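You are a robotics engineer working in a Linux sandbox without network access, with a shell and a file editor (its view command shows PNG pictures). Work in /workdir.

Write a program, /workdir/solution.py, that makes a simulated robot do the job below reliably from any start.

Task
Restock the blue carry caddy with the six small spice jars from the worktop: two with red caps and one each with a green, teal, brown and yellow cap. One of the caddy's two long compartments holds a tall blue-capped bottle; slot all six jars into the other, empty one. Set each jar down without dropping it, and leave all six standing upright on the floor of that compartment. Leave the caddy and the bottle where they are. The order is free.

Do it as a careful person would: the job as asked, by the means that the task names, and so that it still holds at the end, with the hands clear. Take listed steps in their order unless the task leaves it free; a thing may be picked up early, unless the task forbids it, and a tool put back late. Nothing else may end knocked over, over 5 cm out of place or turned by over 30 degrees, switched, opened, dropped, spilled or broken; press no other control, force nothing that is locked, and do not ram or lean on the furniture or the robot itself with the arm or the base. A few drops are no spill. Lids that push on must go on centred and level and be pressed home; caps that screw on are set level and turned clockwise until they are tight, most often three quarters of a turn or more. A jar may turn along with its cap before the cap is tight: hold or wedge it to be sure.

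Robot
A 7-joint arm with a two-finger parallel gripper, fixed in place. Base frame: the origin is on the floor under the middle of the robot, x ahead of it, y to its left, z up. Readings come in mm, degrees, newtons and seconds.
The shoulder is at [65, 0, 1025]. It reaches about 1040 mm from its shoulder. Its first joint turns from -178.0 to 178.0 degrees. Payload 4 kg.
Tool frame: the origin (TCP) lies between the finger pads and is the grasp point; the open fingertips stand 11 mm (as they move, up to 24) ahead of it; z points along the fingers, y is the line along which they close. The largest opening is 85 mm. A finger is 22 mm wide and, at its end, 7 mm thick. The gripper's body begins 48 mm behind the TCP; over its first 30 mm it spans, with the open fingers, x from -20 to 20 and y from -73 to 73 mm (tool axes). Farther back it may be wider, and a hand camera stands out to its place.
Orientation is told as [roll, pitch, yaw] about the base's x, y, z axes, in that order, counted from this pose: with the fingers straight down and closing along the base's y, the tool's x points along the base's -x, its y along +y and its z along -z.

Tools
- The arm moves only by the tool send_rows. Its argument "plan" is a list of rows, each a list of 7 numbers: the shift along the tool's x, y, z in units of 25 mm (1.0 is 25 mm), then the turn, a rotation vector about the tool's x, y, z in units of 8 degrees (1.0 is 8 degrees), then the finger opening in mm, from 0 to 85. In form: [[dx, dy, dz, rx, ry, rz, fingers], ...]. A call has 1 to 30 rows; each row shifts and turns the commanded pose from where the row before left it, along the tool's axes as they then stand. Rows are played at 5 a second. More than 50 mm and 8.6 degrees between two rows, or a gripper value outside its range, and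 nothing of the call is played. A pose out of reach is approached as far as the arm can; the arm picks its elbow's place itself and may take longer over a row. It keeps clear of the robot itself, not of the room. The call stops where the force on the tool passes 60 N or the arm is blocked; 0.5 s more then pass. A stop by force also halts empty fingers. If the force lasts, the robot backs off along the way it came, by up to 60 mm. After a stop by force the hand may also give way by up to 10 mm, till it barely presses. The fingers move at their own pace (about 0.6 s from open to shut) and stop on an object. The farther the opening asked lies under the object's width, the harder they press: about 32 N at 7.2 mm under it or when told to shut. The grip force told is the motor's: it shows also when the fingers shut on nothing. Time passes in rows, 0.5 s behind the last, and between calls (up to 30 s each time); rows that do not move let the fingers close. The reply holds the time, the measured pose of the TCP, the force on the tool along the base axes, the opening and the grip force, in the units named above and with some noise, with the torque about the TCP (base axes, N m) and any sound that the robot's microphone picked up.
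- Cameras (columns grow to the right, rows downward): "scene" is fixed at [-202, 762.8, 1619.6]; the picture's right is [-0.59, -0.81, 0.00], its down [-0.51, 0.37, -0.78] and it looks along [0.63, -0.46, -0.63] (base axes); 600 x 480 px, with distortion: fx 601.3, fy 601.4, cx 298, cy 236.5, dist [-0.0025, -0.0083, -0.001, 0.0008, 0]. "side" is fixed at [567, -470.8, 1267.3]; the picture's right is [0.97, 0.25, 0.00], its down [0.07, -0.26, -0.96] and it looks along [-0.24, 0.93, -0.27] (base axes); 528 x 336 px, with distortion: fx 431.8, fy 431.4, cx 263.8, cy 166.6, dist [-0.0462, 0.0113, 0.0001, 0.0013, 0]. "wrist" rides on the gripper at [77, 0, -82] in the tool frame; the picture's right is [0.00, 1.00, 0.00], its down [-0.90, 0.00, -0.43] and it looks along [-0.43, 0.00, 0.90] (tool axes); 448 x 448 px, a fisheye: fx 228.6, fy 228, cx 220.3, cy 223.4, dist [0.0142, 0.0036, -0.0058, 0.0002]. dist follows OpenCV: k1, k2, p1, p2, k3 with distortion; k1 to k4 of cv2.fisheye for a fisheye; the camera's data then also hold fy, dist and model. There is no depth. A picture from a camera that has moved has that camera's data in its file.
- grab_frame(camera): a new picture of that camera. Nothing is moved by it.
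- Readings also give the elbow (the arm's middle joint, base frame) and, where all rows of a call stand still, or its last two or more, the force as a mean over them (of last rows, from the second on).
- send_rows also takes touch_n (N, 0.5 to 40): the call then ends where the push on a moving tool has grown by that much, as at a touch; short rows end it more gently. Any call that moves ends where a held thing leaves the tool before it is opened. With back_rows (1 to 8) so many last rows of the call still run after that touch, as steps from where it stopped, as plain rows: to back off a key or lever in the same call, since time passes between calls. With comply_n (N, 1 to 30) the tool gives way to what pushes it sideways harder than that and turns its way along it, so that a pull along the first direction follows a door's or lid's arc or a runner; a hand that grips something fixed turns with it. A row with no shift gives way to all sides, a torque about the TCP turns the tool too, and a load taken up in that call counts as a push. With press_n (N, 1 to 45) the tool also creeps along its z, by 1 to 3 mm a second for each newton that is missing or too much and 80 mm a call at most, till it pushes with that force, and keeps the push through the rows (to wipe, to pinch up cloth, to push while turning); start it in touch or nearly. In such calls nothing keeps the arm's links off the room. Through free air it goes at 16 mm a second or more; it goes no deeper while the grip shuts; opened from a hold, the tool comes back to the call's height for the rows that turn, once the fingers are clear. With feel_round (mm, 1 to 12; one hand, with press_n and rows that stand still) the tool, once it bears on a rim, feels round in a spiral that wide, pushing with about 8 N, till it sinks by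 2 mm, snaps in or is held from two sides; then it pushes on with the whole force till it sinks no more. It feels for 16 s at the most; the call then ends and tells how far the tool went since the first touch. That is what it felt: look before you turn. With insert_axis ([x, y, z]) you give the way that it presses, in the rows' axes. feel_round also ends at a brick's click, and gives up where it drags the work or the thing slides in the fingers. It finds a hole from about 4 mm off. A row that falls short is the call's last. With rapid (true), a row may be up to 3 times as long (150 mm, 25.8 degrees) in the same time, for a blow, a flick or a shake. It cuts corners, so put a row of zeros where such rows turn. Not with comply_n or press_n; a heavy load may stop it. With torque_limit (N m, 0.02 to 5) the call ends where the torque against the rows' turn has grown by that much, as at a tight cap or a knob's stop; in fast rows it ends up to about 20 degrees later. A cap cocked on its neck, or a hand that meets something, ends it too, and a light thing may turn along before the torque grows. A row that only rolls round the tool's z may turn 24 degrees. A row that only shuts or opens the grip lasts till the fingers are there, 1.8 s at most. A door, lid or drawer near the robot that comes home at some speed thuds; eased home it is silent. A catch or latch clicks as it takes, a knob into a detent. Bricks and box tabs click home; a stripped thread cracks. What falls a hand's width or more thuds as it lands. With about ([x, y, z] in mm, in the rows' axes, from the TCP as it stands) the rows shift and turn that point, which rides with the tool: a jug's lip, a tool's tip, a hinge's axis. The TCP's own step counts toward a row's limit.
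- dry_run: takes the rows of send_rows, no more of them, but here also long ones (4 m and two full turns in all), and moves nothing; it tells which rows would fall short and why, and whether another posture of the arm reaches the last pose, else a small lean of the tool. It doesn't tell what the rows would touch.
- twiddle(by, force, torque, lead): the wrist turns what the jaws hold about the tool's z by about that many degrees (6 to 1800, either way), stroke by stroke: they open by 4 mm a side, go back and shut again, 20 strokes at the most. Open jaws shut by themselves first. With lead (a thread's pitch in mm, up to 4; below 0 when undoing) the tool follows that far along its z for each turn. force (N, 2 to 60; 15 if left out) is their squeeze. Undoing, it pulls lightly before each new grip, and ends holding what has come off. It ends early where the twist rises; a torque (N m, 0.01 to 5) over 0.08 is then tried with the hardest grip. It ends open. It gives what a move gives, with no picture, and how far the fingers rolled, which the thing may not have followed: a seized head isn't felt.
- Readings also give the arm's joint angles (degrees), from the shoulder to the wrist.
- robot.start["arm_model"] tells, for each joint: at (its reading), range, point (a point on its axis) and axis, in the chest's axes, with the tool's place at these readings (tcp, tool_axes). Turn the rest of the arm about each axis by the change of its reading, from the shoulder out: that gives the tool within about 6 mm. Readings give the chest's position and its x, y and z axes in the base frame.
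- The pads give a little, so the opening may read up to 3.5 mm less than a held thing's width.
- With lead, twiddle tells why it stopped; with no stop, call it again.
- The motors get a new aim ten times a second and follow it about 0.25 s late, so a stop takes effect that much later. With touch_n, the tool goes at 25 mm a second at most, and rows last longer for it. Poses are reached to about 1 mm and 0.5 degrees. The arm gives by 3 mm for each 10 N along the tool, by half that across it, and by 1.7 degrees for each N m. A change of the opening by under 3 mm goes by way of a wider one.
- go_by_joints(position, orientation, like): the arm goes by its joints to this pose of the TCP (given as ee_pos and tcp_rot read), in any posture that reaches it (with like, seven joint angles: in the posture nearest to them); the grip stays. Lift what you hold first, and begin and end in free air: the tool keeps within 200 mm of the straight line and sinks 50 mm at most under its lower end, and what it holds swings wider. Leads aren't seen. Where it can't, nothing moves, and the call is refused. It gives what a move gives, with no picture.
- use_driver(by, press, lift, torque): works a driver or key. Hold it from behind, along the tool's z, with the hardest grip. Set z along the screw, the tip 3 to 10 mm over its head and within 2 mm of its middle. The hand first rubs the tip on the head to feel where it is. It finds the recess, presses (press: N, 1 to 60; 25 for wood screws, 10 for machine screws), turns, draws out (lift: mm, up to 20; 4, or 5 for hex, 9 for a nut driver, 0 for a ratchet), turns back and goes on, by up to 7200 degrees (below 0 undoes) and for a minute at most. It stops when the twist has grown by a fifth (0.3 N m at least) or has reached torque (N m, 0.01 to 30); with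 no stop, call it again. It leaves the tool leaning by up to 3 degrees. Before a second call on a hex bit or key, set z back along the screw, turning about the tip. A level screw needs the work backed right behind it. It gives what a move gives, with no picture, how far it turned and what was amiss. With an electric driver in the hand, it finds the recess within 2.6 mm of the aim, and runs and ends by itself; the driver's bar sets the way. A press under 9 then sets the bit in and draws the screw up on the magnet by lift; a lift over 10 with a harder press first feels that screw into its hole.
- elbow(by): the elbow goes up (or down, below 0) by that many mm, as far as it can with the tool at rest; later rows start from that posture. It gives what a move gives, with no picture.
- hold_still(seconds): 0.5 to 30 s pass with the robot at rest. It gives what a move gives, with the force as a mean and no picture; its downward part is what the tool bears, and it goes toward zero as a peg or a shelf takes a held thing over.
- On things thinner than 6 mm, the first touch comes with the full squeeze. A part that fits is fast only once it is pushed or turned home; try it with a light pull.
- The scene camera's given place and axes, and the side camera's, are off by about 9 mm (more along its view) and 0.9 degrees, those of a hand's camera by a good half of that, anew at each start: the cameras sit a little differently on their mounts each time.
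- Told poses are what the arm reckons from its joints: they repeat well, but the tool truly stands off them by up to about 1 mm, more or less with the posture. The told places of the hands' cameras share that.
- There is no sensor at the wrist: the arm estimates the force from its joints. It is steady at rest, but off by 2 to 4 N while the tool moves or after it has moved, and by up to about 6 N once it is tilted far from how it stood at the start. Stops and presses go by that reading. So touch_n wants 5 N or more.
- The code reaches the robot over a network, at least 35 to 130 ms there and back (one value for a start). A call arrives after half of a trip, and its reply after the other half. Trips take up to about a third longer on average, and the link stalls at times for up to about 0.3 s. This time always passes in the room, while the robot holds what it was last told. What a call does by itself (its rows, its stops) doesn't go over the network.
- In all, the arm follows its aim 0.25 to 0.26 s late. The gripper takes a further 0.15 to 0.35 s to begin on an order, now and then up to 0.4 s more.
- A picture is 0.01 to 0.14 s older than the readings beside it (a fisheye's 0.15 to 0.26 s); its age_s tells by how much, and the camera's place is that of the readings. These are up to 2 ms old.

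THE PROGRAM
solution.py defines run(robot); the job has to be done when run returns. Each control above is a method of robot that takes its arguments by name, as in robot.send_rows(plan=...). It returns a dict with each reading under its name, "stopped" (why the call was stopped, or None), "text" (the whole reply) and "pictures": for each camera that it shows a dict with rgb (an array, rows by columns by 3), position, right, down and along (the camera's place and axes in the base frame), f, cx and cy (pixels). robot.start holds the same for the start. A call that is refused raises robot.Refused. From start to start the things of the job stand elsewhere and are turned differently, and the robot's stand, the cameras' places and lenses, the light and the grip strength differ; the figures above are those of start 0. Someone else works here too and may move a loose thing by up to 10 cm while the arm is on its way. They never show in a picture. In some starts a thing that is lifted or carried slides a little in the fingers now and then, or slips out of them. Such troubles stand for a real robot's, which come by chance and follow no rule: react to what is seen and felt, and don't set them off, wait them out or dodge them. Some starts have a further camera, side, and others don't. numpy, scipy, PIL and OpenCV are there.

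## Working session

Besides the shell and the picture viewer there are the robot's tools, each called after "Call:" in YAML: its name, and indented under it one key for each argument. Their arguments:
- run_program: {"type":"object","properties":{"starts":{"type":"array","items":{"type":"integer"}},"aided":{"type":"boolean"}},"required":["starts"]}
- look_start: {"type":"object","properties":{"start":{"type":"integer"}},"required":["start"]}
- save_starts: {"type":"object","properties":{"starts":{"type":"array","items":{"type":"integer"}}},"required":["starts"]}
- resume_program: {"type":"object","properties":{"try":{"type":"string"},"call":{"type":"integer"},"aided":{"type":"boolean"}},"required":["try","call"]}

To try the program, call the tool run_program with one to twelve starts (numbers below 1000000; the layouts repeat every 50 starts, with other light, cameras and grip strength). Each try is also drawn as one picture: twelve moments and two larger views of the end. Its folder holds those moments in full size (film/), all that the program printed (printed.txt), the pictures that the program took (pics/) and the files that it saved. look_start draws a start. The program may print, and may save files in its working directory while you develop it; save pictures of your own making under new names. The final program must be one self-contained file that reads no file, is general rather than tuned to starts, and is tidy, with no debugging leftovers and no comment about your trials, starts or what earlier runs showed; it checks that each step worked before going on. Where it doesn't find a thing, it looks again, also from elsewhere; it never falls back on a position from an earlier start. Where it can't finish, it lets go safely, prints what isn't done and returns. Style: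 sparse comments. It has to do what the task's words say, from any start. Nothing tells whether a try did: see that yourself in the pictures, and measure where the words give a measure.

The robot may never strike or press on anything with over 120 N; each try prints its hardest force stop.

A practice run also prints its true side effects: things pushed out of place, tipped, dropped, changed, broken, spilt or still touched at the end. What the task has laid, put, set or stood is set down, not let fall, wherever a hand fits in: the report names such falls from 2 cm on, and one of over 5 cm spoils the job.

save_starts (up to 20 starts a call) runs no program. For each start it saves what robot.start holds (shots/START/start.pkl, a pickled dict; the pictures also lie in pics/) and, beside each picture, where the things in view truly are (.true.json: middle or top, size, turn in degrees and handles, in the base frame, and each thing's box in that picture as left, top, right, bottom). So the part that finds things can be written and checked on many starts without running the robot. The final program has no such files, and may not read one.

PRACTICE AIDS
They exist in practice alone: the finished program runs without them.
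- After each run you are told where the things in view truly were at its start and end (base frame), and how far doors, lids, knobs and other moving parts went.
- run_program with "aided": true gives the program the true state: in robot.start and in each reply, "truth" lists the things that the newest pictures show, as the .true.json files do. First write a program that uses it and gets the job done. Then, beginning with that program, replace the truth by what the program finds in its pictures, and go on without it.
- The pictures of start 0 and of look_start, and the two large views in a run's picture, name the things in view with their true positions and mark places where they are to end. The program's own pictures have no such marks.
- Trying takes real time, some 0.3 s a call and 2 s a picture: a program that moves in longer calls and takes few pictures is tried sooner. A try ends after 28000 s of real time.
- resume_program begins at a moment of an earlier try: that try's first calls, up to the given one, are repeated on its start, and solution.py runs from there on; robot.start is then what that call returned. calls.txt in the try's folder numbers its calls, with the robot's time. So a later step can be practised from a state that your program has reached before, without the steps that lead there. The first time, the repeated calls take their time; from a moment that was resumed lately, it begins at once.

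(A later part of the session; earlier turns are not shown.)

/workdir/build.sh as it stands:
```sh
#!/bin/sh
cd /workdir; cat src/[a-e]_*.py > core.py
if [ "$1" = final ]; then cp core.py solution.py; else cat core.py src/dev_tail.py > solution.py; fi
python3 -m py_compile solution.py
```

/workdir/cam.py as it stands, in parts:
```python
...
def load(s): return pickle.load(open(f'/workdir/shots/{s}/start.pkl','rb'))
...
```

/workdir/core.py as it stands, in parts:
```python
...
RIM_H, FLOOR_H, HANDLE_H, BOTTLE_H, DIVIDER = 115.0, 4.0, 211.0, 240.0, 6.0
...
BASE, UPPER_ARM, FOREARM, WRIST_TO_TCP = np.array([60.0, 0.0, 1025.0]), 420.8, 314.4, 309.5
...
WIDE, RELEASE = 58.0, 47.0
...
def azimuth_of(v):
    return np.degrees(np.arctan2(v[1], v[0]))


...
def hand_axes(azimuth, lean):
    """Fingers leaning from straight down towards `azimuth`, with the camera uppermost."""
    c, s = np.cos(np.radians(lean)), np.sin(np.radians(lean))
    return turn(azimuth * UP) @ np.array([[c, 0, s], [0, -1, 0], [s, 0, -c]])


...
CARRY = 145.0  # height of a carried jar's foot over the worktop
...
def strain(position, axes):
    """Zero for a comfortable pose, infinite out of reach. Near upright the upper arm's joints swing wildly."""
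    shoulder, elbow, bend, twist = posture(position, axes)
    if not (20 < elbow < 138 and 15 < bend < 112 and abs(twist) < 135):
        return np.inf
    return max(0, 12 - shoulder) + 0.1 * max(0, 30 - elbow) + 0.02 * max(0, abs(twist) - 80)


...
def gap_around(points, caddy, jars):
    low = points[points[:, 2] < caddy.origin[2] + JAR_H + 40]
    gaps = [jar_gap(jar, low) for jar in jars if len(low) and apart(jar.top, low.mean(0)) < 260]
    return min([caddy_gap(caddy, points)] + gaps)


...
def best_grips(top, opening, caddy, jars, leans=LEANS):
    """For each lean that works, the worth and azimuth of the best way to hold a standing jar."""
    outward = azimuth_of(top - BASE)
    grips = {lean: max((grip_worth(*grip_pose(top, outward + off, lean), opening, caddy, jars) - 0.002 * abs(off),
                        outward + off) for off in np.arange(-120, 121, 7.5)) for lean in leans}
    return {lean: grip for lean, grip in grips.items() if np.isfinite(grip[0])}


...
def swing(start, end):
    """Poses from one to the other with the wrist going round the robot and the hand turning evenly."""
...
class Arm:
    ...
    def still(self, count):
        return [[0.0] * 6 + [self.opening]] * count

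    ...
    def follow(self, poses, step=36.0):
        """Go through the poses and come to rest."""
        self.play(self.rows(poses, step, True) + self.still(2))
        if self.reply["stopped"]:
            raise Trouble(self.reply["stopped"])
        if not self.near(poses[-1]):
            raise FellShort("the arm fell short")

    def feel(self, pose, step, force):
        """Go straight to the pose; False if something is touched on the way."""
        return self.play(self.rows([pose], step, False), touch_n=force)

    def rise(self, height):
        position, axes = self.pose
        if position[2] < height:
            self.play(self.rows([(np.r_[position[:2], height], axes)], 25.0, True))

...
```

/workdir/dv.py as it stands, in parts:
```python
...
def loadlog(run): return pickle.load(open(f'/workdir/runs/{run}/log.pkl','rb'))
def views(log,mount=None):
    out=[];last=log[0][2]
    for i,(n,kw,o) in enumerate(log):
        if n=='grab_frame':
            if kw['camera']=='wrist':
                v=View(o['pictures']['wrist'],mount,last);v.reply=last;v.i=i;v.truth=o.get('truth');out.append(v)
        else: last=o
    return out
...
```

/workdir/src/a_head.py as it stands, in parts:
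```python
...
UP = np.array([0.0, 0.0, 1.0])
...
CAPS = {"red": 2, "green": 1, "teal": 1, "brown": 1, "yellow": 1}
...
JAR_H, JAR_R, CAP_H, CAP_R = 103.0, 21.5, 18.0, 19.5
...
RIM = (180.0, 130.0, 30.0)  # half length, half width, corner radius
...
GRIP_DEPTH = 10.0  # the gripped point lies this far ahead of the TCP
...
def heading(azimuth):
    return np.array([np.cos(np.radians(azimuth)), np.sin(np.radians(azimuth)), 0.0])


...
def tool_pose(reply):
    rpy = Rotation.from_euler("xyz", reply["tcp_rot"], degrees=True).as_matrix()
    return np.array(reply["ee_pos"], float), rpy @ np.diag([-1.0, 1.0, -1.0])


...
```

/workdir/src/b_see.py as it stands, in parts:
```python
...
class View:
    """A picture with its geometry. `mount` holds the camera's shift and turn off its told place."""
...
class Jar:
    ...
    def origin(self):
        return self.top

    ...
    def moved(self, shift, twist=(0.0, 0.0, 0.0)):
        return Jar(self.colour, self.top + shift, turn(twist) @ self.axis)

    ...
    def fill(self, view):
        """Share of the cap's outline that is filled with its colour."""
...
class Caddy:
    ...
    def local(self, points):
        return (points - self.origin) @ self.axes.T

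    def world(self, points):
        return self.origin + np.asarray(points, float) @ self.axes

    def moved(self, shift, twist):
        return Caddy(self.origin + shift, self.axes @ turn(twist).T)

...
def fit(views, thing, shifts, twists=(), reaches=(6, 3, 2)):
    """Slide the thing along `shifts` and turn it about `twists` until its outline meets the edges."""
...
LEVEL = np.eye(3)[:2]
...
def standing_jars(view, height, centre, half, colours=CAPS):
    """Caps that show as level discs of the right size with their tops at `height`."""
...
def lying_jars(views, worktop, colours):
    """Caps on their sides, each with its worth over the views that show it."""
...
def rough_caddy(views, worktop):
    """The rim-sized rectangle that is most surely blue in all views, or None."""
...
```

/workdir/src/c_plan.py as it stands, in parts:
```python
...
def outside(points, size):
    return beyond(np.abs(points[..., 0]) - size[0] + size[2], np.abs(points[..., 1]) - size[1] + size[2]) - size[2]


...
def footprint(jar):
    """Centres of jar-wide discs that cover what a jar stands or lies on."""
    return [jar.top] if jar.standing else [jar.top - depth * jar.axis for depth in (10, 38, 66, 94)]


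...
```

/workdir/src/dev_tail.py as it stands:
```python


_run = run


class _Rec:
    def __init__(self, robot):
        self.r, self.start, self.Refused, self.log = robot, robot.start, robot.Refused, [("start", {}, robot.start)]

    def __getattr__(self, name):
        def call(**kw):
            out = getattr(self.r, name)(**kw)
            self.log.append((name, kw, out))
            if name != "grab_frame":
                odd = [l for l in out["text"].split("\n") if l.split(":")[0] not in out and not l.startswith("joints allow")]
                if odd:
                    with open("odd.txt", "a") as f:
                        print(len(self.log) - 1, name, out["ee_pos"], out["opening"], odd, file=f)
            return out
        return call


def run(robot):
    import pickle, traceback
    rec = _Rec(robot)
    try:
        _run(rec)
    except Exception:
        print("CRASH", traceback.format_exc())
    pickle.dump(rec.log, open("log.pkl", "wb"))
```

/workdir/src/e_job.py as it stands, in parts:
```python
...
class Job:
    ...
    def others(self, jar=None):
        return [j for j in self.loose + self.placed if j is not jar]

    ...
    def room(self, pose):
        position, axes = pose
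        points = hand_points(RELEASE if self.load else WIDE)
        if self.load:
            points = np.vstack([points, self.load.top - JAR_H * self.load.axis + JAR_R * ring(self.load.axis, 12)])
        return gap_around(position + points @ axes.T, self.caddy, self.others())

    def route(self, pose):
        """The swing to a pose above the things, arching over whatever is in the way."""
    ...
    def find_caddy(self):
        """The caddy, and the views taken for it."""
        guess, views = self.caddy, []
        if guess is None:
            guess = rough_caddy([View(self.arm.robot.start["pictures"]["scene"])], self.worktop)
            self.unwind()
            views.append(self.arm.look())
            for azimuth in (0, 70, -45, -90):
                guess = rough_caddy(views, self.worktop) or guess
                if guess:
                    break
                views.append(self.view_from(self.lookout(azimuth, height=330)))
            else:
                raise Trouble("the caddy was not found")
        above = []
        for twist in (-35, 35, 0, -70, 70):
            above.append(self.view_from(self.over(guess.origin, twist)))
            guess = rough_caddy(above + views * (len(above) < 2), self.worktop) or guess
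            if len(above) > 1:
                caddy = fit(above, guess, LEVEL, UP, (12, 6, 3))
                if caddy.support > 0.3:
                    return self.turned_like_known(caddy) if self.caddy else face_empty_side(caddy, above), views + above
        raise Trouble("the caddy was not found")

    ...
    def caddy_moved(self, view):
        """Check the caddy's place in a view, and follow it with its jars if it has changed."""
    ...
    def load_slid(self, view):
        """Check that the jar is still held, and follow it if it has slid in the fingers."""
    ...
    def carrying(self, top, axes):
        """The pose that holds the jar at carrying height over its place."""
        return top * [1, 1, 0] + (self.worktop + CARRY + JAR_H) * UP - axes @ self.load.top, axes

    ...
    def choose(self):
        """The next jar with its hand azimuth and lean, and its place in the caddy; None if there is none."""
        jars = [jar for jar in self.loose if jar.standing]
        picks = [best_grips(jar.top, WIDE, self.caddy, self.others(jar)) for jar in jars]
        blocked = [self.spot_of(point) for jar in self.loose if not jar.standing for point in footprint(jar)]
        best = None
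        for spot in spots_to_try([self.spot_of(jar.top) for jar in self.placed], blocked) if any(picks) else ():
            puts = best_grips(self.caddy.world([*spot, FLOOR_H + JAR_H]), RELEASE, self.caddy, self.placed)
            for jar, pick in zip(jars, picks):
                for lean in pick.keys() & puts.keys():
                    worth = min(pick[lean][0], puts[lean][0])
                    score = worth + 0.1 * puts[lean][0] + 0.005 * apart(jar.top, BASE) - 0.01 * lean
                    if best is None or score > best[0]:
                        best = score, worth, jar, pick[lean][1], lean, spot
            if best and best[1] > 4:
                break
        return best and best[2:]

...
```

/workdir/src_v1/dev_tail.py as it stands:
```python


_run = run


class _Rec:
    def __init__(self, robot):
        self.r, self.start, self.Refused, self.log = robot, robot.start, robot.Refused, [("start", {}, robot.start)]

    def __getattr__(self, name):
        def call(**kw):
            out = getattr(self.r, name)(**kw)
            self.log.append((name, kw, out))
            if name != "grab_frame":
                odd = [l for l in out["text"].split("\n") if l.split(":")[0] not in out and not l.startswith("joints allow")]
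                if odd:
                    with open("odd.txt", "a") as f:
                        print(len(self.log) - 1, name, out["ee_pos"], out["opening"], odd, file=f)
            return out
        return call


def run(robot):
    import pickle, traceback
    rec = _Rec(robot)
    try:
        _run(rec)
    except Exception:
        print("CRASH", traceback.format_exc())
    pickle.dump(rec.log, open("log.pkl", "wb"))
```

```bash
cd /workdir && python3 - <<'E'
s=open('src/e_job.py').read()
s=s.replace("for jar in self.loose if not jar.standing for point in footprint(jar)]","for jar in self.loose for point in footprint(jar)]")
s=s.replace("RELEASE, self.caddy, self.placed)\n            for jar, pick","RELEASE, self.caddy, self.others())\n            for jar, pick")
open('src/e_job.py','w').write(s)
E
./build.sh; cat > t18.py <<'E'
from dv import *
import glob,time,sys
class R: pass
for d in sorted(glob.glob('runs/00[7-9]_*'))[int(sys.argv[1])::3]:
    run=d.split('/')[1]
    log=loadlog(run)
    m,js,c=pickle.load(open(f'v/c_{run}.pkl','rb'))
    V0=views(log,np.zeros(6))[1:3]
    s0=fit(V0,rough_caddy(V0,910),LEVEL,UP,(12,6,3)).support
    V=views(log,m)
    t=time.time()
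    L=sorted(lying_jars(V[:6],c.origin[2],CAPS),key=lambda p:-p[0])
    t=time.time()-t
    r=R();r.start=log[0][2];job=Job(r);job.worktop=c.origin[2];job.arm.mount=m
    H=[v for v in V if v.reply['opening']<42]
    slid=moved=0;rec=[]
    for k,v in enumerate(H):
        p,a=tool_pose(v.reply);job.arm.reply=v.reply;job.arm.opening=0
        top=p+GRIP_DEPTH*a[:,2]+CAP_H/2*UP
        if k%4==0: col=max(CAPS,key=lambda c:Jar(c,top).fill(View(v.picture,m)))
        job.load=Jar(col,(top-p)@a,UP@a)
        if k%4 in(1,2): slid+=job.load_slid(v)
        if k%4==2:
            job.caddy=c; moved+=job.caddy_moved(v)
            rng=np.random.default_rng(k)
            job.caddy=c.moved(rng.uniform(15,100)*heading(rng.uniform(0,360)),rng.uniform(-15,15)*UP)
            ok=job.caddy_moved(v)
            rec.append(round(np.linalg.norm(job.caddy.world([0,60,0])-c.world([0,60,0]))))
    last=V[-1]
    S=standing_jars(last,c.origin[2]+JAR_H,last.eye,450)
    print(run,'cad',round(s0,2),'lying',[(round(w,2),j.colour) for w,j in L[:2]],round(t,1),'slid',slid,'moved',moved,rec,'final',sorted(round(j.support,2) for j in S if outside(c.local(j.top),RIM)<0))
E
(python3 t18.py 0 & python3 t18.py 1; wait) 2>&1 | sed 's/np.float64//g'
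```

```text
007_start1 cad 0.51 lying [((0.07), 'brown'), ((0.02), 'brown')] 8.6 slid 0 moved 0 [1, 1, 0, 0, 1] final [(0.9), (1.0), (1.0), (1.0)]
007_start4 cad 0.94 lying [((0.07), 'brown'), ((0.06), 'brown')] 6.5 slid 0 moved 0 [2, 0, 2, 1, 1, 2] final [(0.83), (0.85), (1.0), (1.0), (1.0), (1.0)]
007_start7 cad 0.9 lying [((0.05), 'brown'), ((0.05), 'red')] 7.1 slid 0 moved 0 [0, 0, 0, 1, 0, 0] final [(0.96), (0.97), (0.98), (1.0), (1.0), (1.0)]
008_start12 cad 0.42 lying [((0.11), 'yellow'), ((0.08), 'green')] 9.7 slid 0 moved 0 [2, 1, 1, 2, 1, 3] final [(0.96), (0.96), (0.97), (0.98), (0.98), (1.0)]
008_start16 cad 0.46 lying [((0.07), 'green'), ((0.05), 'green')] 10.5 slid 0 moved 0 [1, 1, 0, 0, 1, 2] final [(0.9), (0.98), (0.98), (1.0), (1.0), (1.0)]
008_start19 cad 0.44 lying [((0.09), 'brown'), ((0.07), 'brown')] 8.9 slid 0 moved 0 [1, 1, 1, 1, 1, 2] final [(0.94), (0.96), (1.0), (1.0), (1.0), (1.0)]
008_start9 cad 0.79 lying [((-0.03), 'brown'), ((-0.04), 'brown')] 8.4 slid 1 moved 0 [1, 0, 0, 1, 2, 3] final [(0.96), (0.98), (0.98), (1.0), (1.0), (1.0)]
009_start23 cad 0.62 lying [((0.12), 'green'), ((0.11), 'green')] 7.5 slid 0 moved 0 [1, 0, 0, 0, 1, 1] final [(0.94), (0.97), (0.98), (0.98), (1.0), (1.0)]
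009_start26 cad 0.5 lying [((0.04), 'brown'), ((0.02), 'brown')] 7.5 slid 0 moved 0 [1, 0, 0, 1, 1, 2] final [(0.95), (0.98), (1.0), (1.0), (1.0), (1.0)]
009_start29 cad 0.49 lying [((0.16), 'green'), ((0.1), 'brown')] 9.5 slid 1 moved 0 [1, 1, 1, 0, 1, 1] final [(0.92), (0.92), (0.96), (0.96), (1.0), (1.0)]
007_start0 cad 0.55 lying [((0.02), 'brown'), ((-0.03), 'brown')] 7.8 slid 0 moved 0 [1, 1, 1, 1, 2, 2] final [(0.98), (1.0), (1.0), (1.0), (1.0), (1.0)]
007_start3 cad 0.53 lying [((0.24), 'brown'), ((0.22), 'green')] 9.6 slid 0 moved 0 [1, 1, 0, 1, 1, 2] final [(0.88), (0.9), (0.97), (0.98), (1.0), (1.0)]
007_start6 cad 0.54 lying [((0.25), 'brown'), ((0.04), 'red')] 8.3 slid 0 moved 0 [1, 0, 0, 0, 1, 2] final [(0.94), (0.94), (0.96), (0.97), (0.98), (1.0)]
008_start11 cad 0.68 lying [((-0.01), 'brown'), ((-0.01), 'brown')] 10.5 slid 0 moved 0 [2, 1, 1, 1, 1, 4] final [(0.85), (0.92), (0.97), (0.98), (1.0), (1.0)]
008_start15 cad 0.47 lying [((0.09), 'green'), ((0.07), 'brown')] 10.2 slid 0 moved 0 [0, 0, 1, 1, 1, 1] final [(0.94), (0.98), (0.98), (1.0), (1.0), (1.0)]
008_start18 cad 0.5 lying [((0.32), 'green'), ((0.3), 'green')] 9.9 slid 0 moved 0 [1, 1, 1, 0, 2, 2] final [(0.9), (0.9), (0.96), (1.0), (1.0), (1.0)]
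008_start8 cad 0.71 lying [((0.23), 'red'), ((0.09), 'yellow')] 8.6 slid 0 moved 0 [2, 1, 2, 1, 1, 2] final [(0.96), (1.0), (1.0), (1.0), (1.0), (1.0)]
009_start22 cad 0.67 lying [((0.03), 'brown'), ((0.02), 'green')] 8.0 slid 0 moved 0 [1, 0, 1, 0, 1, 1] final [(0.83), (0.87), (0.96), (0.98), (1.0), (1.0)]
009_start25 cad 0.6 lying [((0.14), 'brown'), ((-0.01), 'green')] 7.2 slid 0 moved 0 [2, 0, 0] final []
009_start28 cad 0.45 lying [((0.23), 'green'), ((0.22), 'green')] 8.3 slid 0 moved 0 [1, 1, 1, 1, 1, 2] final [(0.98), (0.98), (0.98), (1.0), (1.0), (1.0)]
```

```bash
cd /workdir && sed -i 's/if caddy.support > 0.3:/if caddy.support > 0.2:/' src/e_job.py && cat > src/inject_tail.py <<'E'


MODES = ["topple", "topple", "drop_lift", "drop_swing", "moved", "slide", "caddy"]
_take, _put, _survey, _step = Job.take, Job.put, Job.survey, Job.step
_state = {}


def _setup(job):
    if not _state:
        rng = np.random.default_rng(int(job.arm.robot.start["pictures"]["scene"]["rgb"].astype(np.int64).sum()))
        order = list(rng.permutation(MODES)[:3])
        _state.update(rng=rng, plan=dict(zip(sorted(rng.permutation(7)[:3]), order)), n=-1)
        print("INJECT", {int(k): str(v) for k, v in _state["plan"].items()})


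def _let_fall(arm, rows):
    rows = [list(r) for r in rows]
    for r in rows[-3:]:
        r[6] = 62.0
    arm.reply = arm.robot.send_rows(plan=rows[-30:])
    arm.reply = arm.robot.send_rows(plan=[[0.0] * 6 + [62.0]] * 5)
    arm.rise(1170)
    arm.reply = arm.robot.send_rows(plan=[[0.0] * 7])


def step(self):
    _setup(self)
    _state["n"] += 1
    _state["mode"] = _state["plan"].get(_state["n"])
    rng = _state["rng"]
    if _state["mode"] == "moved":
        for jar in self.loose:
            for _ in range(20):
                top = jar.top + rng.uniform(30, 100) * heading(rng.uniform(0, 360))
                if rng.random() < 0.5 and gap_around(np.array([top - 10 * UP]), self.caddy, self.others(jar)) > 45:
                    jar.top = top
                    break
    return _step(self)


def take(self, jar, grip):
    if _state["mode"] == "slide" and jar.standing:
        up = _state["rng"].uniform(6, 13)
        ok = _take(self, jar, lambda: (grip()[0] + up * UP, grip()[1]))
        if ok:
            self.load.top = self.load.top + up * self.load.axis
            print("  injected slide", round(up, 1))
        return ok
    return _take(self, jar, grip)


def put(self, spot, lean):
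    arm, rng, mode = self.arm, _state["rng"], _state["mode"]
    position, axes = arm.pose
    if mode == "topple":
        for _ in range(50):
            az = azimuth_of(position - BASE) + rng.uniform(-110, 110)
            tilt = rng.choice([-38, 38])
            a = hand_axes(az, lean + tilt)
            p = position * [1, 1, 0] + (self.worktop + 108) * UP
            if -30 < lean + tilt < 60 and strain(p, a) < 8 and strain(p + CARRY * UP, a) < 8 and self.room((p, a)) > 15:
                arm.follow(swing(arm.pose, (p + CARRY * UP, a)), 30.0)
                arm.feel((p, a), 5.0, 8.0)
                _let_fall(arm, arm.still(3))
                break
    elif mode == "drop_lift":
        _let_fall(arm, arm.still(3))
    elif mode == "drop_swing":
        top = self.caddy.world([*spot, FLOOR_H + JAR_H])
        pose = self.carrying(top, hand_axes(best_grips(top, RELEASE, self.caddy, self.others(), [lean])[lean][1], lean))
        _let_fall(arm, arm.rows(self.route(pose)[:int(rng.integers(3, 7))], 30.0, False))
    elif mode == "caddy":
        old = self.caddy
        self.caddy = old.moved(rng.uniform(20, 60) * heading(rng.uniform(0, 360)), rng.uniform(-8, 8) * UP)
        for jar in self.placed:
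            jar.top = self.caddy.world(old.local(jar.top))
    return _put(self, spot, lean)


def survey(self):
    _survey(self)
    print("  survey @", len(self.arm.robot.log), "placed", len(self.placed),
          [(j.colour, j.top.round().astype(int).tolist(), round(azimuth_of(j.axis))) for j in self.loose if not j.standing], len(self.loose))


Job.take, Job.put, Job.survey, Job.step = take, put, survey, step
E
cat > build.sh <<'E'
#!/bin/sh
cd /workdir; cat src/[a-e]_*.py > core.py
if [ "$1" = final ]; then cp core.py solution.py; elif [ "$1" = inject ]; then cat core.py src/inject_tail.py src/dev_tail.py > solution.py; else cat core.py src/dev_tail.py > solution.py; fi
python3 -m py_compile solution.py
E
./build.sh inject; python3 -m pyflakes core.py 2>/dev/null
```

```text
(no output)
```

Call:
run_program:
  starts: [31,32,33,34,35,36,37,38,39]
  aided: true

```text
start 31: the program ran to its end; ended at 252 s after 133 calls; force stops 0; side effects: none; picture: runs/010_start31/film.png
truly, at the start (base frame, mm): spice jar middle [485.0, 484.0, 960.0], turned -162.0 degrees; caddy top [680.0, 240.0, 914.0], turned 45.0 degrees; spice jar middle [570.0, 338.0, 960.0], turned -47.0 degrees; spice jar middle [305.0, 625.0, 960.0], turned -49.0 degrees; spice jar middle [428.0, 323.0, 960.0], turned -127.0 degrees; spice jar middle [231.0, 598.0, 960.0], turned -106.0 degrees; spice jar middle [430.0, 533.0, 960.0], turned -26.0 degrees; lid middle [428.0, 323.0, 1004.0], turned -127.0 degrees; lid middle [231.0, 598.0, 1004.0], turned -106.0 degrees; lid middle [430.0, 533.0, 1004.0], turned -26.0 degrees; lid middle [485.0, 484.0, 1004.0], turned -162.0 degrees; lid middle [305.0, 625.0, 1004.0], turned -49.0 degrees; lid middle [570.0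, 338.0, 1004.0], turned -47.0 degrees
truly, at the end (base frame, mm): spice jar middle [694.0, 224.0, 964.0], turned 116.0 degrees; caddy top [680.0, 240.0, 914.0], turned 45.0 degrees; spice jar middle [631.0, 216.0, 964.0], turned -120.0 degrees; spice jar middle [773.0, 318.0, 964.0], turned -79.0 degrees; spice jar middle [576.0, 163.0, 964.0], turned -151.0 degrees; spice jar middle [631.0, 163.0, 964.0], turned 136.0 degrees; spice jar middle [725.0, 279.0, 964.0], turned -21.0 degrees; lid middle [763.0, 157.0, 1141.0], turned -45.0 degrees; lid middle [631.0, 163.0, 1008.0], turned 136.0 degrees; lid middle [631.0, 216.0, 1008.0], turned -120.0 degrees; lid middle [576.0, 163.0, 1008.0], turned -151.0 degrees; lid middle [694.0, 224.0, 1008.0], turned 116.0 degrees; vinegar bottle middle [763.0, 157.0, 1030.0], turned -45.0 degrees; lid middle [725.0, 279.0, 1008.0], turned -21.0 degrees; carry caddy middle [721.0, 198.0, 1015.0], turned 45.0 degrees; lid middle [773.0, 318.0, 1008.0], turned -79.0 degrees
truly, parts that move: grind nut of the pepper mill turns from 0 (shut) to 270 (open) degrees: 135 at the start, 135 to 135 on the way, 135 at the end; head of the pepper mill turns from 0 (shut) to 360 (open) degrees: -0 at the start, -0 to -0 on the way, -0 at the end; base unit drawer slides from 0 (shut) to 475 (open) mm: 0 at the start, 0 to 0 on the way, 0 at the end
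  survey @ 15 placed 0 [] 6
INJECT {1: 'topple', 2: 'caddy', 3: 'moved'}
  survey @ 134 placed 6 [] 0
All six jars stand in the caddy.

start 32: the program ran to its end; ended at 499 s after 231 calls; force stops 0; side effects: spice tipped; spice was dropped, not set down; picture: runs/010_start32/film.png
truly, at the start (base frame, mm): spice jar middle [438.0, 264.0, 960.0], turned 101.0 degrees; spice jar middle [346.0, 390.0, 960.0], turned 145.0 degrees; spice jar middle [465.0, 406.0, 960.0], turned 36.0 degrees; spice jar middle [353.0, 296.0, 960.0], turned -166.0 degrees; spice jar middle [136.0, 491.0, 960.0], turned -91.0 degrees; spice jar middle [251.0, 670.0, 960.0], turned -38.0 degrees; lid middle [353.0, 296.0, 1004.0], turned -166.0 degrees; lid middle [346.0, 390.0, 1004.0], turned 145.0 degrees; lid middle [136.0, 491.0, 1004.0], turned -91.0 degrees; lid middle [438.0, 264.0, 1004.0], turned 101.0 degrees; lid middle [465.0, 406.0, 1004.0], turned 36.0 degrees; lid middle [251.0, 670.0, 1004.0], turned -38.0 degrees; grind nut of the pepper mill middle [606.0, 394.0, 941.0], turned to 135.0 degrees (shut 0.0, open 270.0)
truly, at the end (base frame, mm): spice jar middle [598.0, 127.0, 964.0], turned -41.0 degrees; spice jar middle [659.0, 189.0, 964.0], turned 3.0 degrees; spice jar middle [691.0, 241.0, 964.0], turned -11.0 degrees; spice jar middle [596.0, 181.0, 964.0], turned 17.0 degrees; spice jar middle [397.0, 547.0, 932.0], turned 47.0 degrees; spice jar middle [738.0, 283.0, 964.0], turned -120.0 degrees; lid middle [727.0, 122.0, 1141.0], turned -45.0 degrees; lid middle [598.0, 127.0, 1008.0], turned -41.0 degrees; lid middle [596.0, 181.0, 1008.0], turned 17.0 degrees; vinegar bottle middle [727.0, 122.0, 1030.0], turned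 -45.0 degrees; lid middle [659.0, 189.0, 1008.0], turned 3.0 degrees; carry caddy middle [686.0, 163.0, 1015.0], turned 45.0 degrees
truly, parts that move: grind nut of the pepper mill turns from 0 (shut) to 270 (open) degrees: 135 at the start, 135 to 135 on the way, 135 at the end; head of the pepper mill turns from 0 (shut) to 360 (open) degrees: -0 at the start, -0 to -0 on the way, -0 at the end; base unit drawer slides from 0 (shut) to 475 (open) mm: 0 at the start, 0 to 0 on the way, 0 at the end
  survey @ 15 placed 0 [] 6
INJECT {1: 'slide', 2: 'topple', 4: 'drop_swing'}
  injected slide 6.8
the yellow jar has slipped out; looking again
  survey @ 87 placed 2 [('yellow', [70, 496, 930], 175)] 4
the yellow jar has slipped out; looking again
  survey @ 137 placed 2 [('yellow', [358, 583, 930], 136)] 4
  survey @ 210 placed 5 [('yellow', [358, 583, 930], 137)] 1
  survey @ 231 placed 5 [('yellow', [358, 583, 930], 137)] 1
Not done: the jars with these caps are not in the caddy: yellow.

start 33: the program ran to its end; ended at 297 s after 152 calls; force stops 0; side effects: none; picture: runs/010_start33/film.png
truly, at the start (base frame, mm): spice jar middle [397.0, 393.0, 960.0], turned -15.0 degrees; spice jar middle [481.0, 427.0, 960.0], turned 157.0 degrees; spice jar middle [365.0, 521.0, 960.0], turned 102.0 degrees; spice jar middle [197.0, 429.0, 960.0], turned -97.0 degrees; spice jar middle [432.0, 284.0, 960.0], turned 116.0 degrees; spice jar middle [150.0, 624.0, 960.0], turned 146.0 degrees; lid middle [432.0, 284.0, 1004.0], turned 116.0 degrees; lid middle [397.0, 393.0, 1004.0], turned -15.0 degrees; lid middle [481.0, 427.0, 1004.0], turned 157.0 degrees; lid middle [197.0, 429.0, 1004.0], turned -97.0 degrees; lid middle [365.0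, 521.0, 1004.0], turned 102.0 degrees; grind nut of the pepper mill middle [606.0, 394.0, 941.0], turned to 135.0 degrees (shut 0.0, open 270.0); carry caddy middle [686.0, 163.0, 1015.0], turned 45.0 degrees; lid middle [727.0, 122.0, 1141.0], turned -45.0 degrees; head of the pepper mill middle [629.0, 418.0, 941.0], turned to -0.0 degrees (shut 0.0, open 360.0); vinegar bottle middle [727.0, 122.0, 1030.0], turned -45.0 degrees
truly, at the end (base frame, mm): spice jar middle [596.0, 127.0, 964.0], turned -136.0 degrees; spice jar middle [658.0, 189.0, 964.0], turned 69.0 degrees; spice jar middle [691.0, 245.0, 964.0], turned 41.0 degrees; spice jar middle [547.0, 128.0, 964.0], turned -155.0 degrees; spice jar middle [595.0, 181.0, 964.0], turned -30.0 degrees; spice jar middle [738.0, 281.0, 964.0], turned 56.0 degrees; lid middle [727.0, 122.0, 1141.0], turned -45.0 degrees; lid middle [658.0, 189.0, 1008.0], turned 69.0 degrees; lid middle [596.0, 127.0, 1008.0], turned -136.0 degrees; lid middle [595.0, 181.0, 1008.0], turned -30.0 degrees; vinegar bottle middle [727.0, 122.0, 1030.0], turned -45.0 degrees; lid middle [691.0, 245.0, 1008.0], turned 41.0 degrees; lid middle [547.0, 128.0, 1008.0], turned -155.0 degrees; carry caddy middle [686.0, 163.0, 1015.0], turned 45.0 degrees; lid middle [738.0, 281.0, 1008.0], turned 56.0 degrees; grind nut of the pepper mill middle [606.0, 394.0, 941.0], turned to 135.0 degrees (shut 0.0, open 270.0)
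truly, parts that move: grind nut of the pepper mill turns from 0 (shut) to 270 (open) degrees: 135 at the start, 135 to 135 on the way, 135 at the end; head of the pepper mill turns from 0 (shut) to 360 (open) degrees: -0 at the start, -0 to -0 on the way, -0 at the end; base unit drawer slides from 0 (shut) to 475 (open) mm: 0 at the start, 0 to 0 on the way, 0 at the end; top base unit drawer slides from 0 (shut) to 475 (open) mm: 0 at the start, 0 to 0 on the way, 0 at the end; second top base unit drawer slides from 0 (shut) to 475 (open) mm: 0 at the start, 0 to 0 on the way, 0 at the end
  survey @ 17 placed 0 [] 6
INJECT {0: 'caddy', 3: 'drop_swing', 6: 'slide'}
the red jar has slipped out; looking again
  survey @ 95 placed 3 [] 3
  injected slide 9.6
  survey @ 153 placed 6 [] 0
All six jars stand in the caddy.

start 34: the program ran to its end; ended at 448 s after 261 calls; force stops 0; side effects: none; picture: runs/010_start34/film.png
truly, at the start (base frame, mm): spice jar middle [334.0, 217.0, 960.0], turned 28.0 degrees; spice jar middle [504.0, 302.0, 960.0], turned -171.0 degrees; spice jar middle [191.0, 467.0, 960.0], turned -127.0 degrees; spice jar middle [409.0, 255.0, 960.0], turned -22.0 degrees; spice jar middle [302.0, 535.0, 960.0], turned 101.0 degrees; spice jar middle [134.0, 396.0, 960.0], turned -107.0 degrees; lid middle [334.0, 217.0, 1004.0], turned 28.0 degrees; lid middle [409.0, 255.0, 1004.0], turned -22.0 degrees; lid middle [504.0, 302.0, 1004.0], turned -171.0 degrees; lid middle [134.0, 396.0, 1004.0], turned -107.0 degrees; lid middle [191.0, 467.0, 1004.0], turned -127.0 degrees; lid middle [657.0, 122.0, 1141.0], turned -45.0 degrees; grind nut of the pepper mill middle [535.0, 394.0, 941.0], turned to 135.0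 degrees (shut 0.0, open 270.0); carry caddy middle [615.0, 163.0, 1015.0], turned 45.0 degrees; lid middle [302.0, 535.0, 1004.0], turned 101.0 degrees; head of the pepper mill middle [559.0, 418.0, 941.0], turned to -0.0 degrees (shut 0.0, open 360.0)
truly, at the end (base frame, mm): spice jar middle [334.0, 217.0, 960.0], turned 26.0 degrees; spice jar middle [620.0, 242.0, 964.0], turned -137.0 degrees; spice jar middle [588.0, 188.0, 964.0], turned 58.0 degrees; spice jar middle [527.0, 127.0, 964.0], turned 175.0 degrees; spice jar middle [668.0, 282.0, 964.0], turned 23.0 degrees; spice jar middle [333.0, 221.0, 1063.0], turned -98.0 degrees; lid middle [333.0, 221.0, 1108.0], turned -98.0 degrees; lid middle [334.0, 217.0, 1004.0], turned 26.0 degrees; lid middle [527.0, 127.0, 1008.0], turned 175.0 degrees; lid middle [588.0, 188.0, 1008.0], turned 58.0 degrees; lid middle [657.0, 122.0, 1141.0], turned -45.0 degrees; lid middle [620.0, 242.0, 1008.0], turned -137.0 degrees; carry caddy middle [615.0, 163.0, 1015.0], turned 45.0 degrees; grind nut of the pepper mill middle [535.0, 394.0, 941.0], turned to 135.0 degrees (shut 0.0, open 270.0); lid middle [668.0, 282.0, 1008.0], turned 23.0 degrees; vinegar bottle middle [657.0, 122.0, 1030.0], turned -45.0 degrees
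truly, parts that move: grind nut of the pepper mill turns from 0 (shut) to 270 (open) degrees: 135 at the start, 135 to 135 on the way, 135 at the end; head of the pepper mill turns from 0 (shut) to 360 (open) degrees: -0 at the start, -0 to -0 on the way, -0 at the end; base unit drawer slides from 0 (shut) to 475 (open) mm: 0 at the start, 0 to 0 on the way, 0 at the end
  survey @ 15 placed 0 [] 6
INJECT {1: 'slide', 4: 'topple', 6: 'topple'}
  injected slide 6.2
the red jar has slipped out; looking again
  survey @ 120 placed 4 [('red', [73, 379, 931], -170)] 1
the red jar did not come to stand; looking again
the red jar did not come to stand; looking again
the red jar did not come to stand; looking again
the red jar did not come to stand; looking again
the red jar did not come to stand; looking again
the red jar did not come to stand; looking again
the red jar did not come to stand; looking again
the red jar did not come to stand; looking again
the red jar did not come to stand; looking again
the red jar did not come to stand; looking again
the red jar did not come to stand; looking again
Not done: the jars with these caps are not in the caddy: red, red.

start 35: the program ran to its end; ended at 474 s after 225 calls; force stops 0; side effects: none; picture: runs/010_start35/film.png
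truly, at the start (base frame, mm): spice jar middle [360.0, 179.0, 960.0], turned -157.0 degrees; spice jar middle [295.0, 388.0, 960.0], turned 123.0 degrees; spice jar middle [190.0, 400.0, 960.0], turned 148.0 degrees; spice jar middle [248.0, 308.0, 960.0], turned -33.0 degrees; spice jar middle [164.0, 528.0, 960.0], turned 170.0 degrees; spice jar middle [367.0, 287.0, 960.0], turned 62.0 degrees; lid middle [248.0, 308.0, 1004.0], turned -33.0 degrees; lid middle [367.0, 287.0, 1004.0], turned 62.0 degrees; lid middle [360.0, 179.0, 1004.0], turned -157.0 degrees; lid middle [295.0, 388.0, 1004.0], turned 123.0 degrees; lid middle [190.0, 400.0, 1004.0], turned 148.0 degrees; lid middle [164.0, 528.0, 1004.0], turned 170.0 degrees; grind nut of the pepper mill middle [535.0, 394.0, 941.0], turned to 135.0 degrees (shut 0.0, open 270.0); head of the pepper mill middle [559.0, 418.0, 941.0], turned to -0.0 degrees (shut 0.0, open 360.0); carry caddy middle [615.0, 163.0, 1015.0], turned 45.0 degrees; lid middle [657.0, 122.0, 1141.0], turned -45.0 degrees
truly, at the end (base frame, mm): spice jar middle [526.0, 183.0, 964.0], turned 6.0 degrees; spice jar middle [473.0, 130.0, 964.0], turned 50.0 degrees; spice jar middle [619.0, 244.0, 964.0], turned 2.0 degrees; spice jar middle [527.0, 128.0, 964.0], turned 126.0 degrees; spice jar middle [667.0, 284.0, 964.0], turned 79.0 degrees; spice jar middle [587.0, 190.0, 964.0], turned -89.0 degrees; lid middle [657.0, 122.0, 1141.0], turned -45.0 degrees; lid middle [587.0, 190.0, 1008.0], turned -89.0 degrees; lid middle [527.0, 128.0, 1008.0], turned 126.0 degrees; lid middle [526.0, 183.0, 1008.0], turned 6.0 degrees; vinegar bottle middle [657.0, 122.0, 1030.0], turned -45.0 degrees; lid middle [619.0, 244.0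, 1008.0], turned 2.0 degrees; lid middle [473.0, 130.0, 1008.0], turned 50.0 degrees; carry caddy middle [615.0, 163.0, 1015.0], turned 45.0 degrees; lid middle [667.0, 284.0, 1008.0], turned 79.0 degrees; grind nut of the pepper mill middle [535.0, 394.0, 941.0], turned to 135.0 degrees (shut 0.0, open 270.0)
truly, parts that move: grind nut of the pepper mill turns from 0 (shut) to 270 (open) degrees: 135 at the start, 135 to 135 on the way, 135 at the end; head of the pepper mill turns from 0 (shut) to 360 (open) degrees: -0 at the start, -0 to -0 on the way, -0 at the end; base unit drawer slides from 0 (shut) to 475 (open) mm: 0 at the start, 0 to 0 on the way, 0 at the end; second top base unit drawer slides from 0 (shut) to 475 (open) mm: 0 at the start, 0 to 0 on the way, 0 at the end
  survey @ 15 placed 0 [] 6
INJECT {1: 'drop_lift', 2: 'topple', 5: 'slide'}
the green jar has slipped out; looking again
  survey @ 58 placed 1 [] 5
the green jar has slipped out; looking again
  survey @ 96 placed 1 [] 4
  injected slide 10.1
  survey @ 188 placed 5 [('green', [280, 452, 931], 106)] 1
  survey @ 226 placed 6 [] 0
All six jars stand in the caddy.

start 36: the program ran to its end; ended at 286 s after 143 calls; force stops 0; side effects: none; picture: runs/010_start36/film.png
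truly, at the start (base frame, mm): spice jar middle [298.0, 320.0, 960.0], turned -125.0 degrees; caddy top [609.0, 240.0, 914.0], turned 45.0 degrees; spice jar middle [399.0, 393.0, 960.0], turned -85.0 degrees; spice jar middle [219.0, 393.0, 960.0], turned -160.0 degrees; spice jar middle [447.0, 448.0, 960.0], turned 82.0 degrees; spice jar middle [356.0, 247.0, 960.0], turned -15.0 degrees; spice jar middle [336.0, 558.0, 960.0], turned -13.0 degrees; lid middle [356.0, 247.0, 1004.0], turned -15.0 degrees; lid middle [298.0, 320.0, 1004.0], turned -125.0 degrees; lid middle [399.0, 393.0, 1004.0], turned -85.0 degrees; lid middle [692.0, 157.0, 1141.0], turned -45.0 degrees; lid middle [219.0, 393.0, 1004.0], turned -160.0 degrees; carry caddy middle [650.0, 198.0, 1015.0], turned 45.0 degrees; vinegar bottle middle [692.0, 157.0, 1030.0], turned -45.0 degrees; lid middle [447.0, 448.0, 1004.0], turned 82.0 degrees; grind nut of the pepper mill middle [571.0, 430.0, 941.0], turned to 135.0 degrees (shut 0.0, open 270.0)
truly, at the end (base frame, mm): spice jar middle [560.0, 216.0, 964.0], turned -88.0 degrees; spice jar middle [627.0, 224.0, 964.0], turned 142.0 degrees; spice jar middle [563.0, 163.0, 964.0], turned 15.0 degrees; spice jar middle [654.0, 279.0, 964.0], turned 28.0 degrees; spice jar middle [510.0, 163.0, 964.0], turned -163.0 degrees; spice jar middle [702.0, 318.0, 964.0], turned -81.0 degrees; lid middle [692.0, 157.0, 1141.0], turned -45.0 degrees; lid middle [627.0, 224.0, 1008.0], turned 142.0 degrees; lid middle [563.0, 163.0, 1008.0], turned 15.0 degrees; lid middle [560.0, 216.0, 1008.0], turned -88.0 degrees; vinegar bottle middle [692.0, 157.0, 1030.0], turned -45.0 degrees; lid middle [654.0, 279.0, 1008.0], turned 28.0 degrees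; lid middle [510.0, 163.0, 1008.0], turned -163.0 degrees; carry caddy middle [650.0, 198.0, 1015.0], turned 45.0 degrees; lid middle [702.0, 318.0, 1008.0], turned -81.0 degrees; grind nut of the pepper mill middle [571.0, 430.0, 941.0], turned to 135.0 degrees (shut 0.0, open 270.0)
truly, parts that move: grind nut of the pepper mill turns from 0 (shut) to 270 (open) degrees: 135 at the start, 135 to 135 on the way, 135 at the end; head of the pepper mill turns from 0 (shut) to 360 (open) degrees: -0 at the start, -0 to -0 on the way, -0 at the end; base unit drawer slides from 0 (shut) to 475 (open) mm: 0 at the start, 0 to 0 on the way, 0 at the end; second top base unit drawer slides from 0 (shut) to 475 (open) mm: 0 at the start, 0 to 0 on the way, 0 at the end
  survey @ 23 placed 0 [] 6
INJECT {2: 'caddy', 3: 'moved', 4: 'drop_swing'}
  survey @ 144 placed 6 [] 0
All six jars stand in the caddy.

start 37: the program ran to its end; ended at 293 s after 151 calls; force stops 0; side effects: none; picture: runs/010_start37/film.png
truly, at the start (base frame, mm): spice jar middle [394.0, 303.0, 960.0], turned 140.0 degrees; caddy top [680.0, 240.0, 914.0], turned 45.0 degrees; spice jar middle [535.0, 258.0, 960.0], turned -47.0 degrees; spice jar middle [499.0, 454.0, 960.0], turned -55.0 degrees; spice jar middle [396.0, 403.0, 960.0], turned -70.0 degrees; spice jar middle [292.0, 487.0, 960.0], turned 70.0 degrees; spice jar middle [504.0, 357.0, 960.0], turned 24.0 degrees; lid middle [394.0, 303.0, 1004.0], turned 140.0 degrees; lid middle [535.0, 258.0, 1004.0], turned -47.0 degrees; lid middle [504.0, 357.0, 1004.0], turned 24.0 degrees; lid middle [396.0, 403.0, 1004.0], turned -70.0 degrees; lid middle [763.0, 157.0, 1141.0], turned -45.0 degrees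; lid middle [499.0, 454.0, 1004.0], turned -55.0 degrees; lid middle [292.0, 487.0, 1004.0], turned 70.0 degrees; carry caddy middle [721.0, 198.0, 1015.0], turned 45.0 degrees; vinegar bottle middle [763.0, 157.0, 1030.0], turned -45.0 degrees
truly, at the end (base frame, mm): spice jar middle [580.0, 165.0, 964.0], turned 115.0 degrees; spice jar middle [633.0, 163.0, 964.0], turned -48.0 degrees; spice jar middle [771.0, 318.0, 964.0], turned -129.0 degrees; spice jar middle [632.0, 216.0, 964.0], turned 163.0 degrees; spice jar middle [694.0, 225.0, 964.0], turned -65.0 degrees; spice jar middle [725.0, 280.0, 964.0], turned 0.0 degrees; lid middle [763.0, 157.0, 1141.0], turned -45.0 degrees; lid middle [633.0, 163.0, 1008.0], turned -48.0 degrees; lid middle [632.0, 216.0, 1008.0], turned 163.0 degrees; lid middle [580.0, 165.0, 1008.0], turned 115.0 degrees; lid middle [694.0, 225.0, 1008.0], turned -65.0 degrees; vinegar bottle middle [763.0, 157.0, 1030.0], turned -45.0 degrees; lid middle [725.0, 280.0, 1008.0], turned 0.0 degrees; carry caddy middle [721.0, 198.0, 1015.0], turned 45.0 degrees; lid middle [771.0, 318.0, 1008.0], turned -129.0 degrees; grind nut of the pepper mill middle [641.0, 430.0, 941.0], turned to 135.0 degrees (shut 0.0, open 270.0)
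truly, parts that move: grind nut of the pepper mill turns from 0 (shut) to 270 (open) degrees: 135 at the start, 135 to 135 on the way, 135 at the end; head of the pepper mill turns from 0 (shut) to 360 (open) degrees: -0 at the start, -0 to -0 on the way, -0 at the end; base unit drawer slides from 0 (shut) to 475 (open) mm: 0 at the start, 0 to 0 on the way, 0 at the end
  survey @ 15 placed 0 [] 6
INJECT {0: 'slide', 2: 'moved', 6: 'drop_lift'}
  injected slide 9.3
the green jar has slipped out; looking again
  survey @ 94 placed 3 [] 3
  survey @ 152 placed 6 [] 0
All six jars stand in the caddy.

start 38: the program ran to its end; ended at 373 s after 182 calls; force stops 0; side effects: spice tipped; spice was dropped, not set down; picture: runs/010_start38/film.png
truly, at the start (base frame, mm): spice jar middle [459.0, 339.0, 960.0], turned 169.0 degrees; spice jar middle [307.0, 398.0, 960.0], turned -146.0 degrees; spice jar middle [260.0, 539.0, 960.0], turned -165.0 degrees; spice jar middle [578.0, 371.0, 960.0], turned -147.0 degrees; spice jar middle [162.0, 568.0, 960.0], turned 177.0 degrees; spice jar middle [398.0, 459.0, 960.0], turned -92.0 degrees; lid middle [307.0, 398.0, 1004.0], turned -146.0 degrees; lid middle [260.0, 539.0, 1004.0], turned -165.0 degrees; lid middle [162.0, 568.0, 1004.0], turned 177.0 degrees; lid middle [398.0, 459.0, 1004.0], turned -92.0 degrees; lid middle [459.0, 339.0, 1004.0], turned 169.0 degrees; lid middle [578.0, 371.0, 1004.0], turned -147.0 degrees
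truly, at the end (base frame, mm): spice jar middle [597.0, 198.0, 964.0], turned 44.0 degrees; spice jar middle [594.0, 253.0, 964.0], turned 53.0 degrees; spice jar middle [660.0, 259.0, 964.0], turned 66.0 degrees; spice jar middle [738.0, 353.0, 964.0], turned -125.0 degrees; spice jar middle [690.0, 315.0, 964.0], turned 94.0 degrees; spice jar middle [621.0, 424.0, 932.0], turned 104.0 degrees; lid middle [727.0, 192.0, 1141.0], turned -45.0 degrees; lid middle [597.0, 198.0, 1008.0], turned 44.0 degrees; vinegar bottle middle [727.0, 192.0, 1030.0], turned -45.0 degrees
truly, parts that move: grind nut of the pepper mill turns from 0 (shut) to 270 (open) degrees: 135 at the start, 135 to 135 on the way, 135 at the end; head of the pepper mill turns from 0 (shut) to 360 (open) degrees: -0 at the start, -0 to -0 on the way, -0 at the end; base unit drawer slides from 0 (shut) to 475 (open) mm: 0 at the start, 0 to 0 on the way, 0 at the end
  survey @ 21 placed 0 [] 6
INJECT {0: 'topple', 2: 'slide', 3: 'drop_swing'}
  injected slide 12.2
the red jar has slipped out; looking again
  survey @ 105 placed 3 [] 2
  survey @ 161 placed 5 [('red', [672, 436, 931], 14)] 1
  survey @ 182 placed 5 [('red', [671, 436, 931], 14)] 1
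Not done: the jars with these caps are not in the caddy: red.

start 39: the program ran to its end; ended at 467 s after 229 calls; force stops 0; side effects: spice tipped; spice was dropped, not set down; picture: runs/010_start39/film.png
truly, at the start (base frame, mm): spice jar middle [509.0, 251.0, 960.0], turned -171.0 degrees; caddy top [680.0, 240.0, 914.0], turned 45.0 degrees; spice jar middle [610.0, 370.0, 960.0], turned 11.0 degrees; spice jar middle [321.0, 447.0, 960.0], turned -56.0 degrees; spice jar middle [455.0, 377.0, 960.0], turned -65.0 degrees; spice jar middle [187.0, 575.0, 960.0], turned -92.0 degrees; spice jar middle [349.0, 607.0, 960.0], turned 149.0 degrees; lid middle [321.0, 447.0, 1004.0], turned -56.0 degrees; lid middle [455.0, 377.0, 1004.0], turned -65.0 degrees; lid middle [509.0, 251.0, 1004.0], turned -171.0 degrees; lid middle [187.0, 575.0, 1004.0], turned -92.0 degrees; lid middle [349.0, 607.0, 1004.0], turned 149.0 degrees; lid middle [610.0, 370.0, 1004.0], turned 11.0 degrees; grind nut of the pepper mill middle [641.0, 430.0, 941.0], turned to 135.0 degrees (shut 0.0, open 270.0); base unit drawer middle [450.0, 521.0, 780.0], slid to 0.0 (shut 0.0, open 475.0); head of the pepper mill middle [665.0, 453.0, 941.0], turned to -0.0 degrees (shut 0.0, open 360.0)
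truly, at the end (base frame, mm): spice jar middle [631.0, 219.0, 964.0], turned 158.0 degrees; spice jar middle [565.0, 304.0, 932.0], turned 170.0 degrees; spice jar middle [632.0, 164.0, 964.0], turned 156.0 degrees; spice jar middle [692.0, 225.0, 964.0], turned -179.0 degrees; spice jar middle [726.0, 279.0, 964.0], turned -169.0 degrees; spice jar middle [772.0, 318.0, 964.0], turned 79.0 degrees; lid middle [632.0, 164.0, 1008.0], turned 156.0 degrees; lid middle [763.0, 157.0, 1141.0], turned -45.0 degrees; lid middle [631.0, 219.0, 1008.0], turned 158.0 degrees; vinegar bottle middle [763.0, 157.0, 1030.0], turned -45.0 degrees; lid middle [692.0, 225.0, 1008.0], turned -179.0 degrees; carry caddy middle [721.0, 198.0, 1015.0], turned 45.0 degrees; lid middle [557.0, 261.0, 932.0], turned 170.0 degrees
truly, parts that move: grind nut of the pepper mill turns from 0 (shut) to 270 (open) degrees: 135 at the start, 135 to 135 on the way, 135 at the end; base unit drawer slides from 0 (shut) to 475 (open) mm: 0 at the start, 0 to 0 on the way, 0 at the end; head of the pepper mill turns from 0 (shut) to 360 (open) degrees: -0 at the start, -0 to -0 on the way, -0 at the end
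  survey @ 15 placed 0 [] 6
INJECT {0: 'topple', 1: 'drop_lift', 6: 'slide'}
the green jar has slipped out; looking again
  survey @ 67 placed 1 [] 5
the green jar is not in sight; looking again
  survey @ 93 placed 1 [] 4
  injected slide 12.8
  survey @ 182 placed 5 [] 1
the green jar is not in sight; looking again
  survey @ 208 placed 5 [] 1
  survey @ 229 placed 5 [] 0
Not done: the jars with these caps are not in the caddy: green.
```

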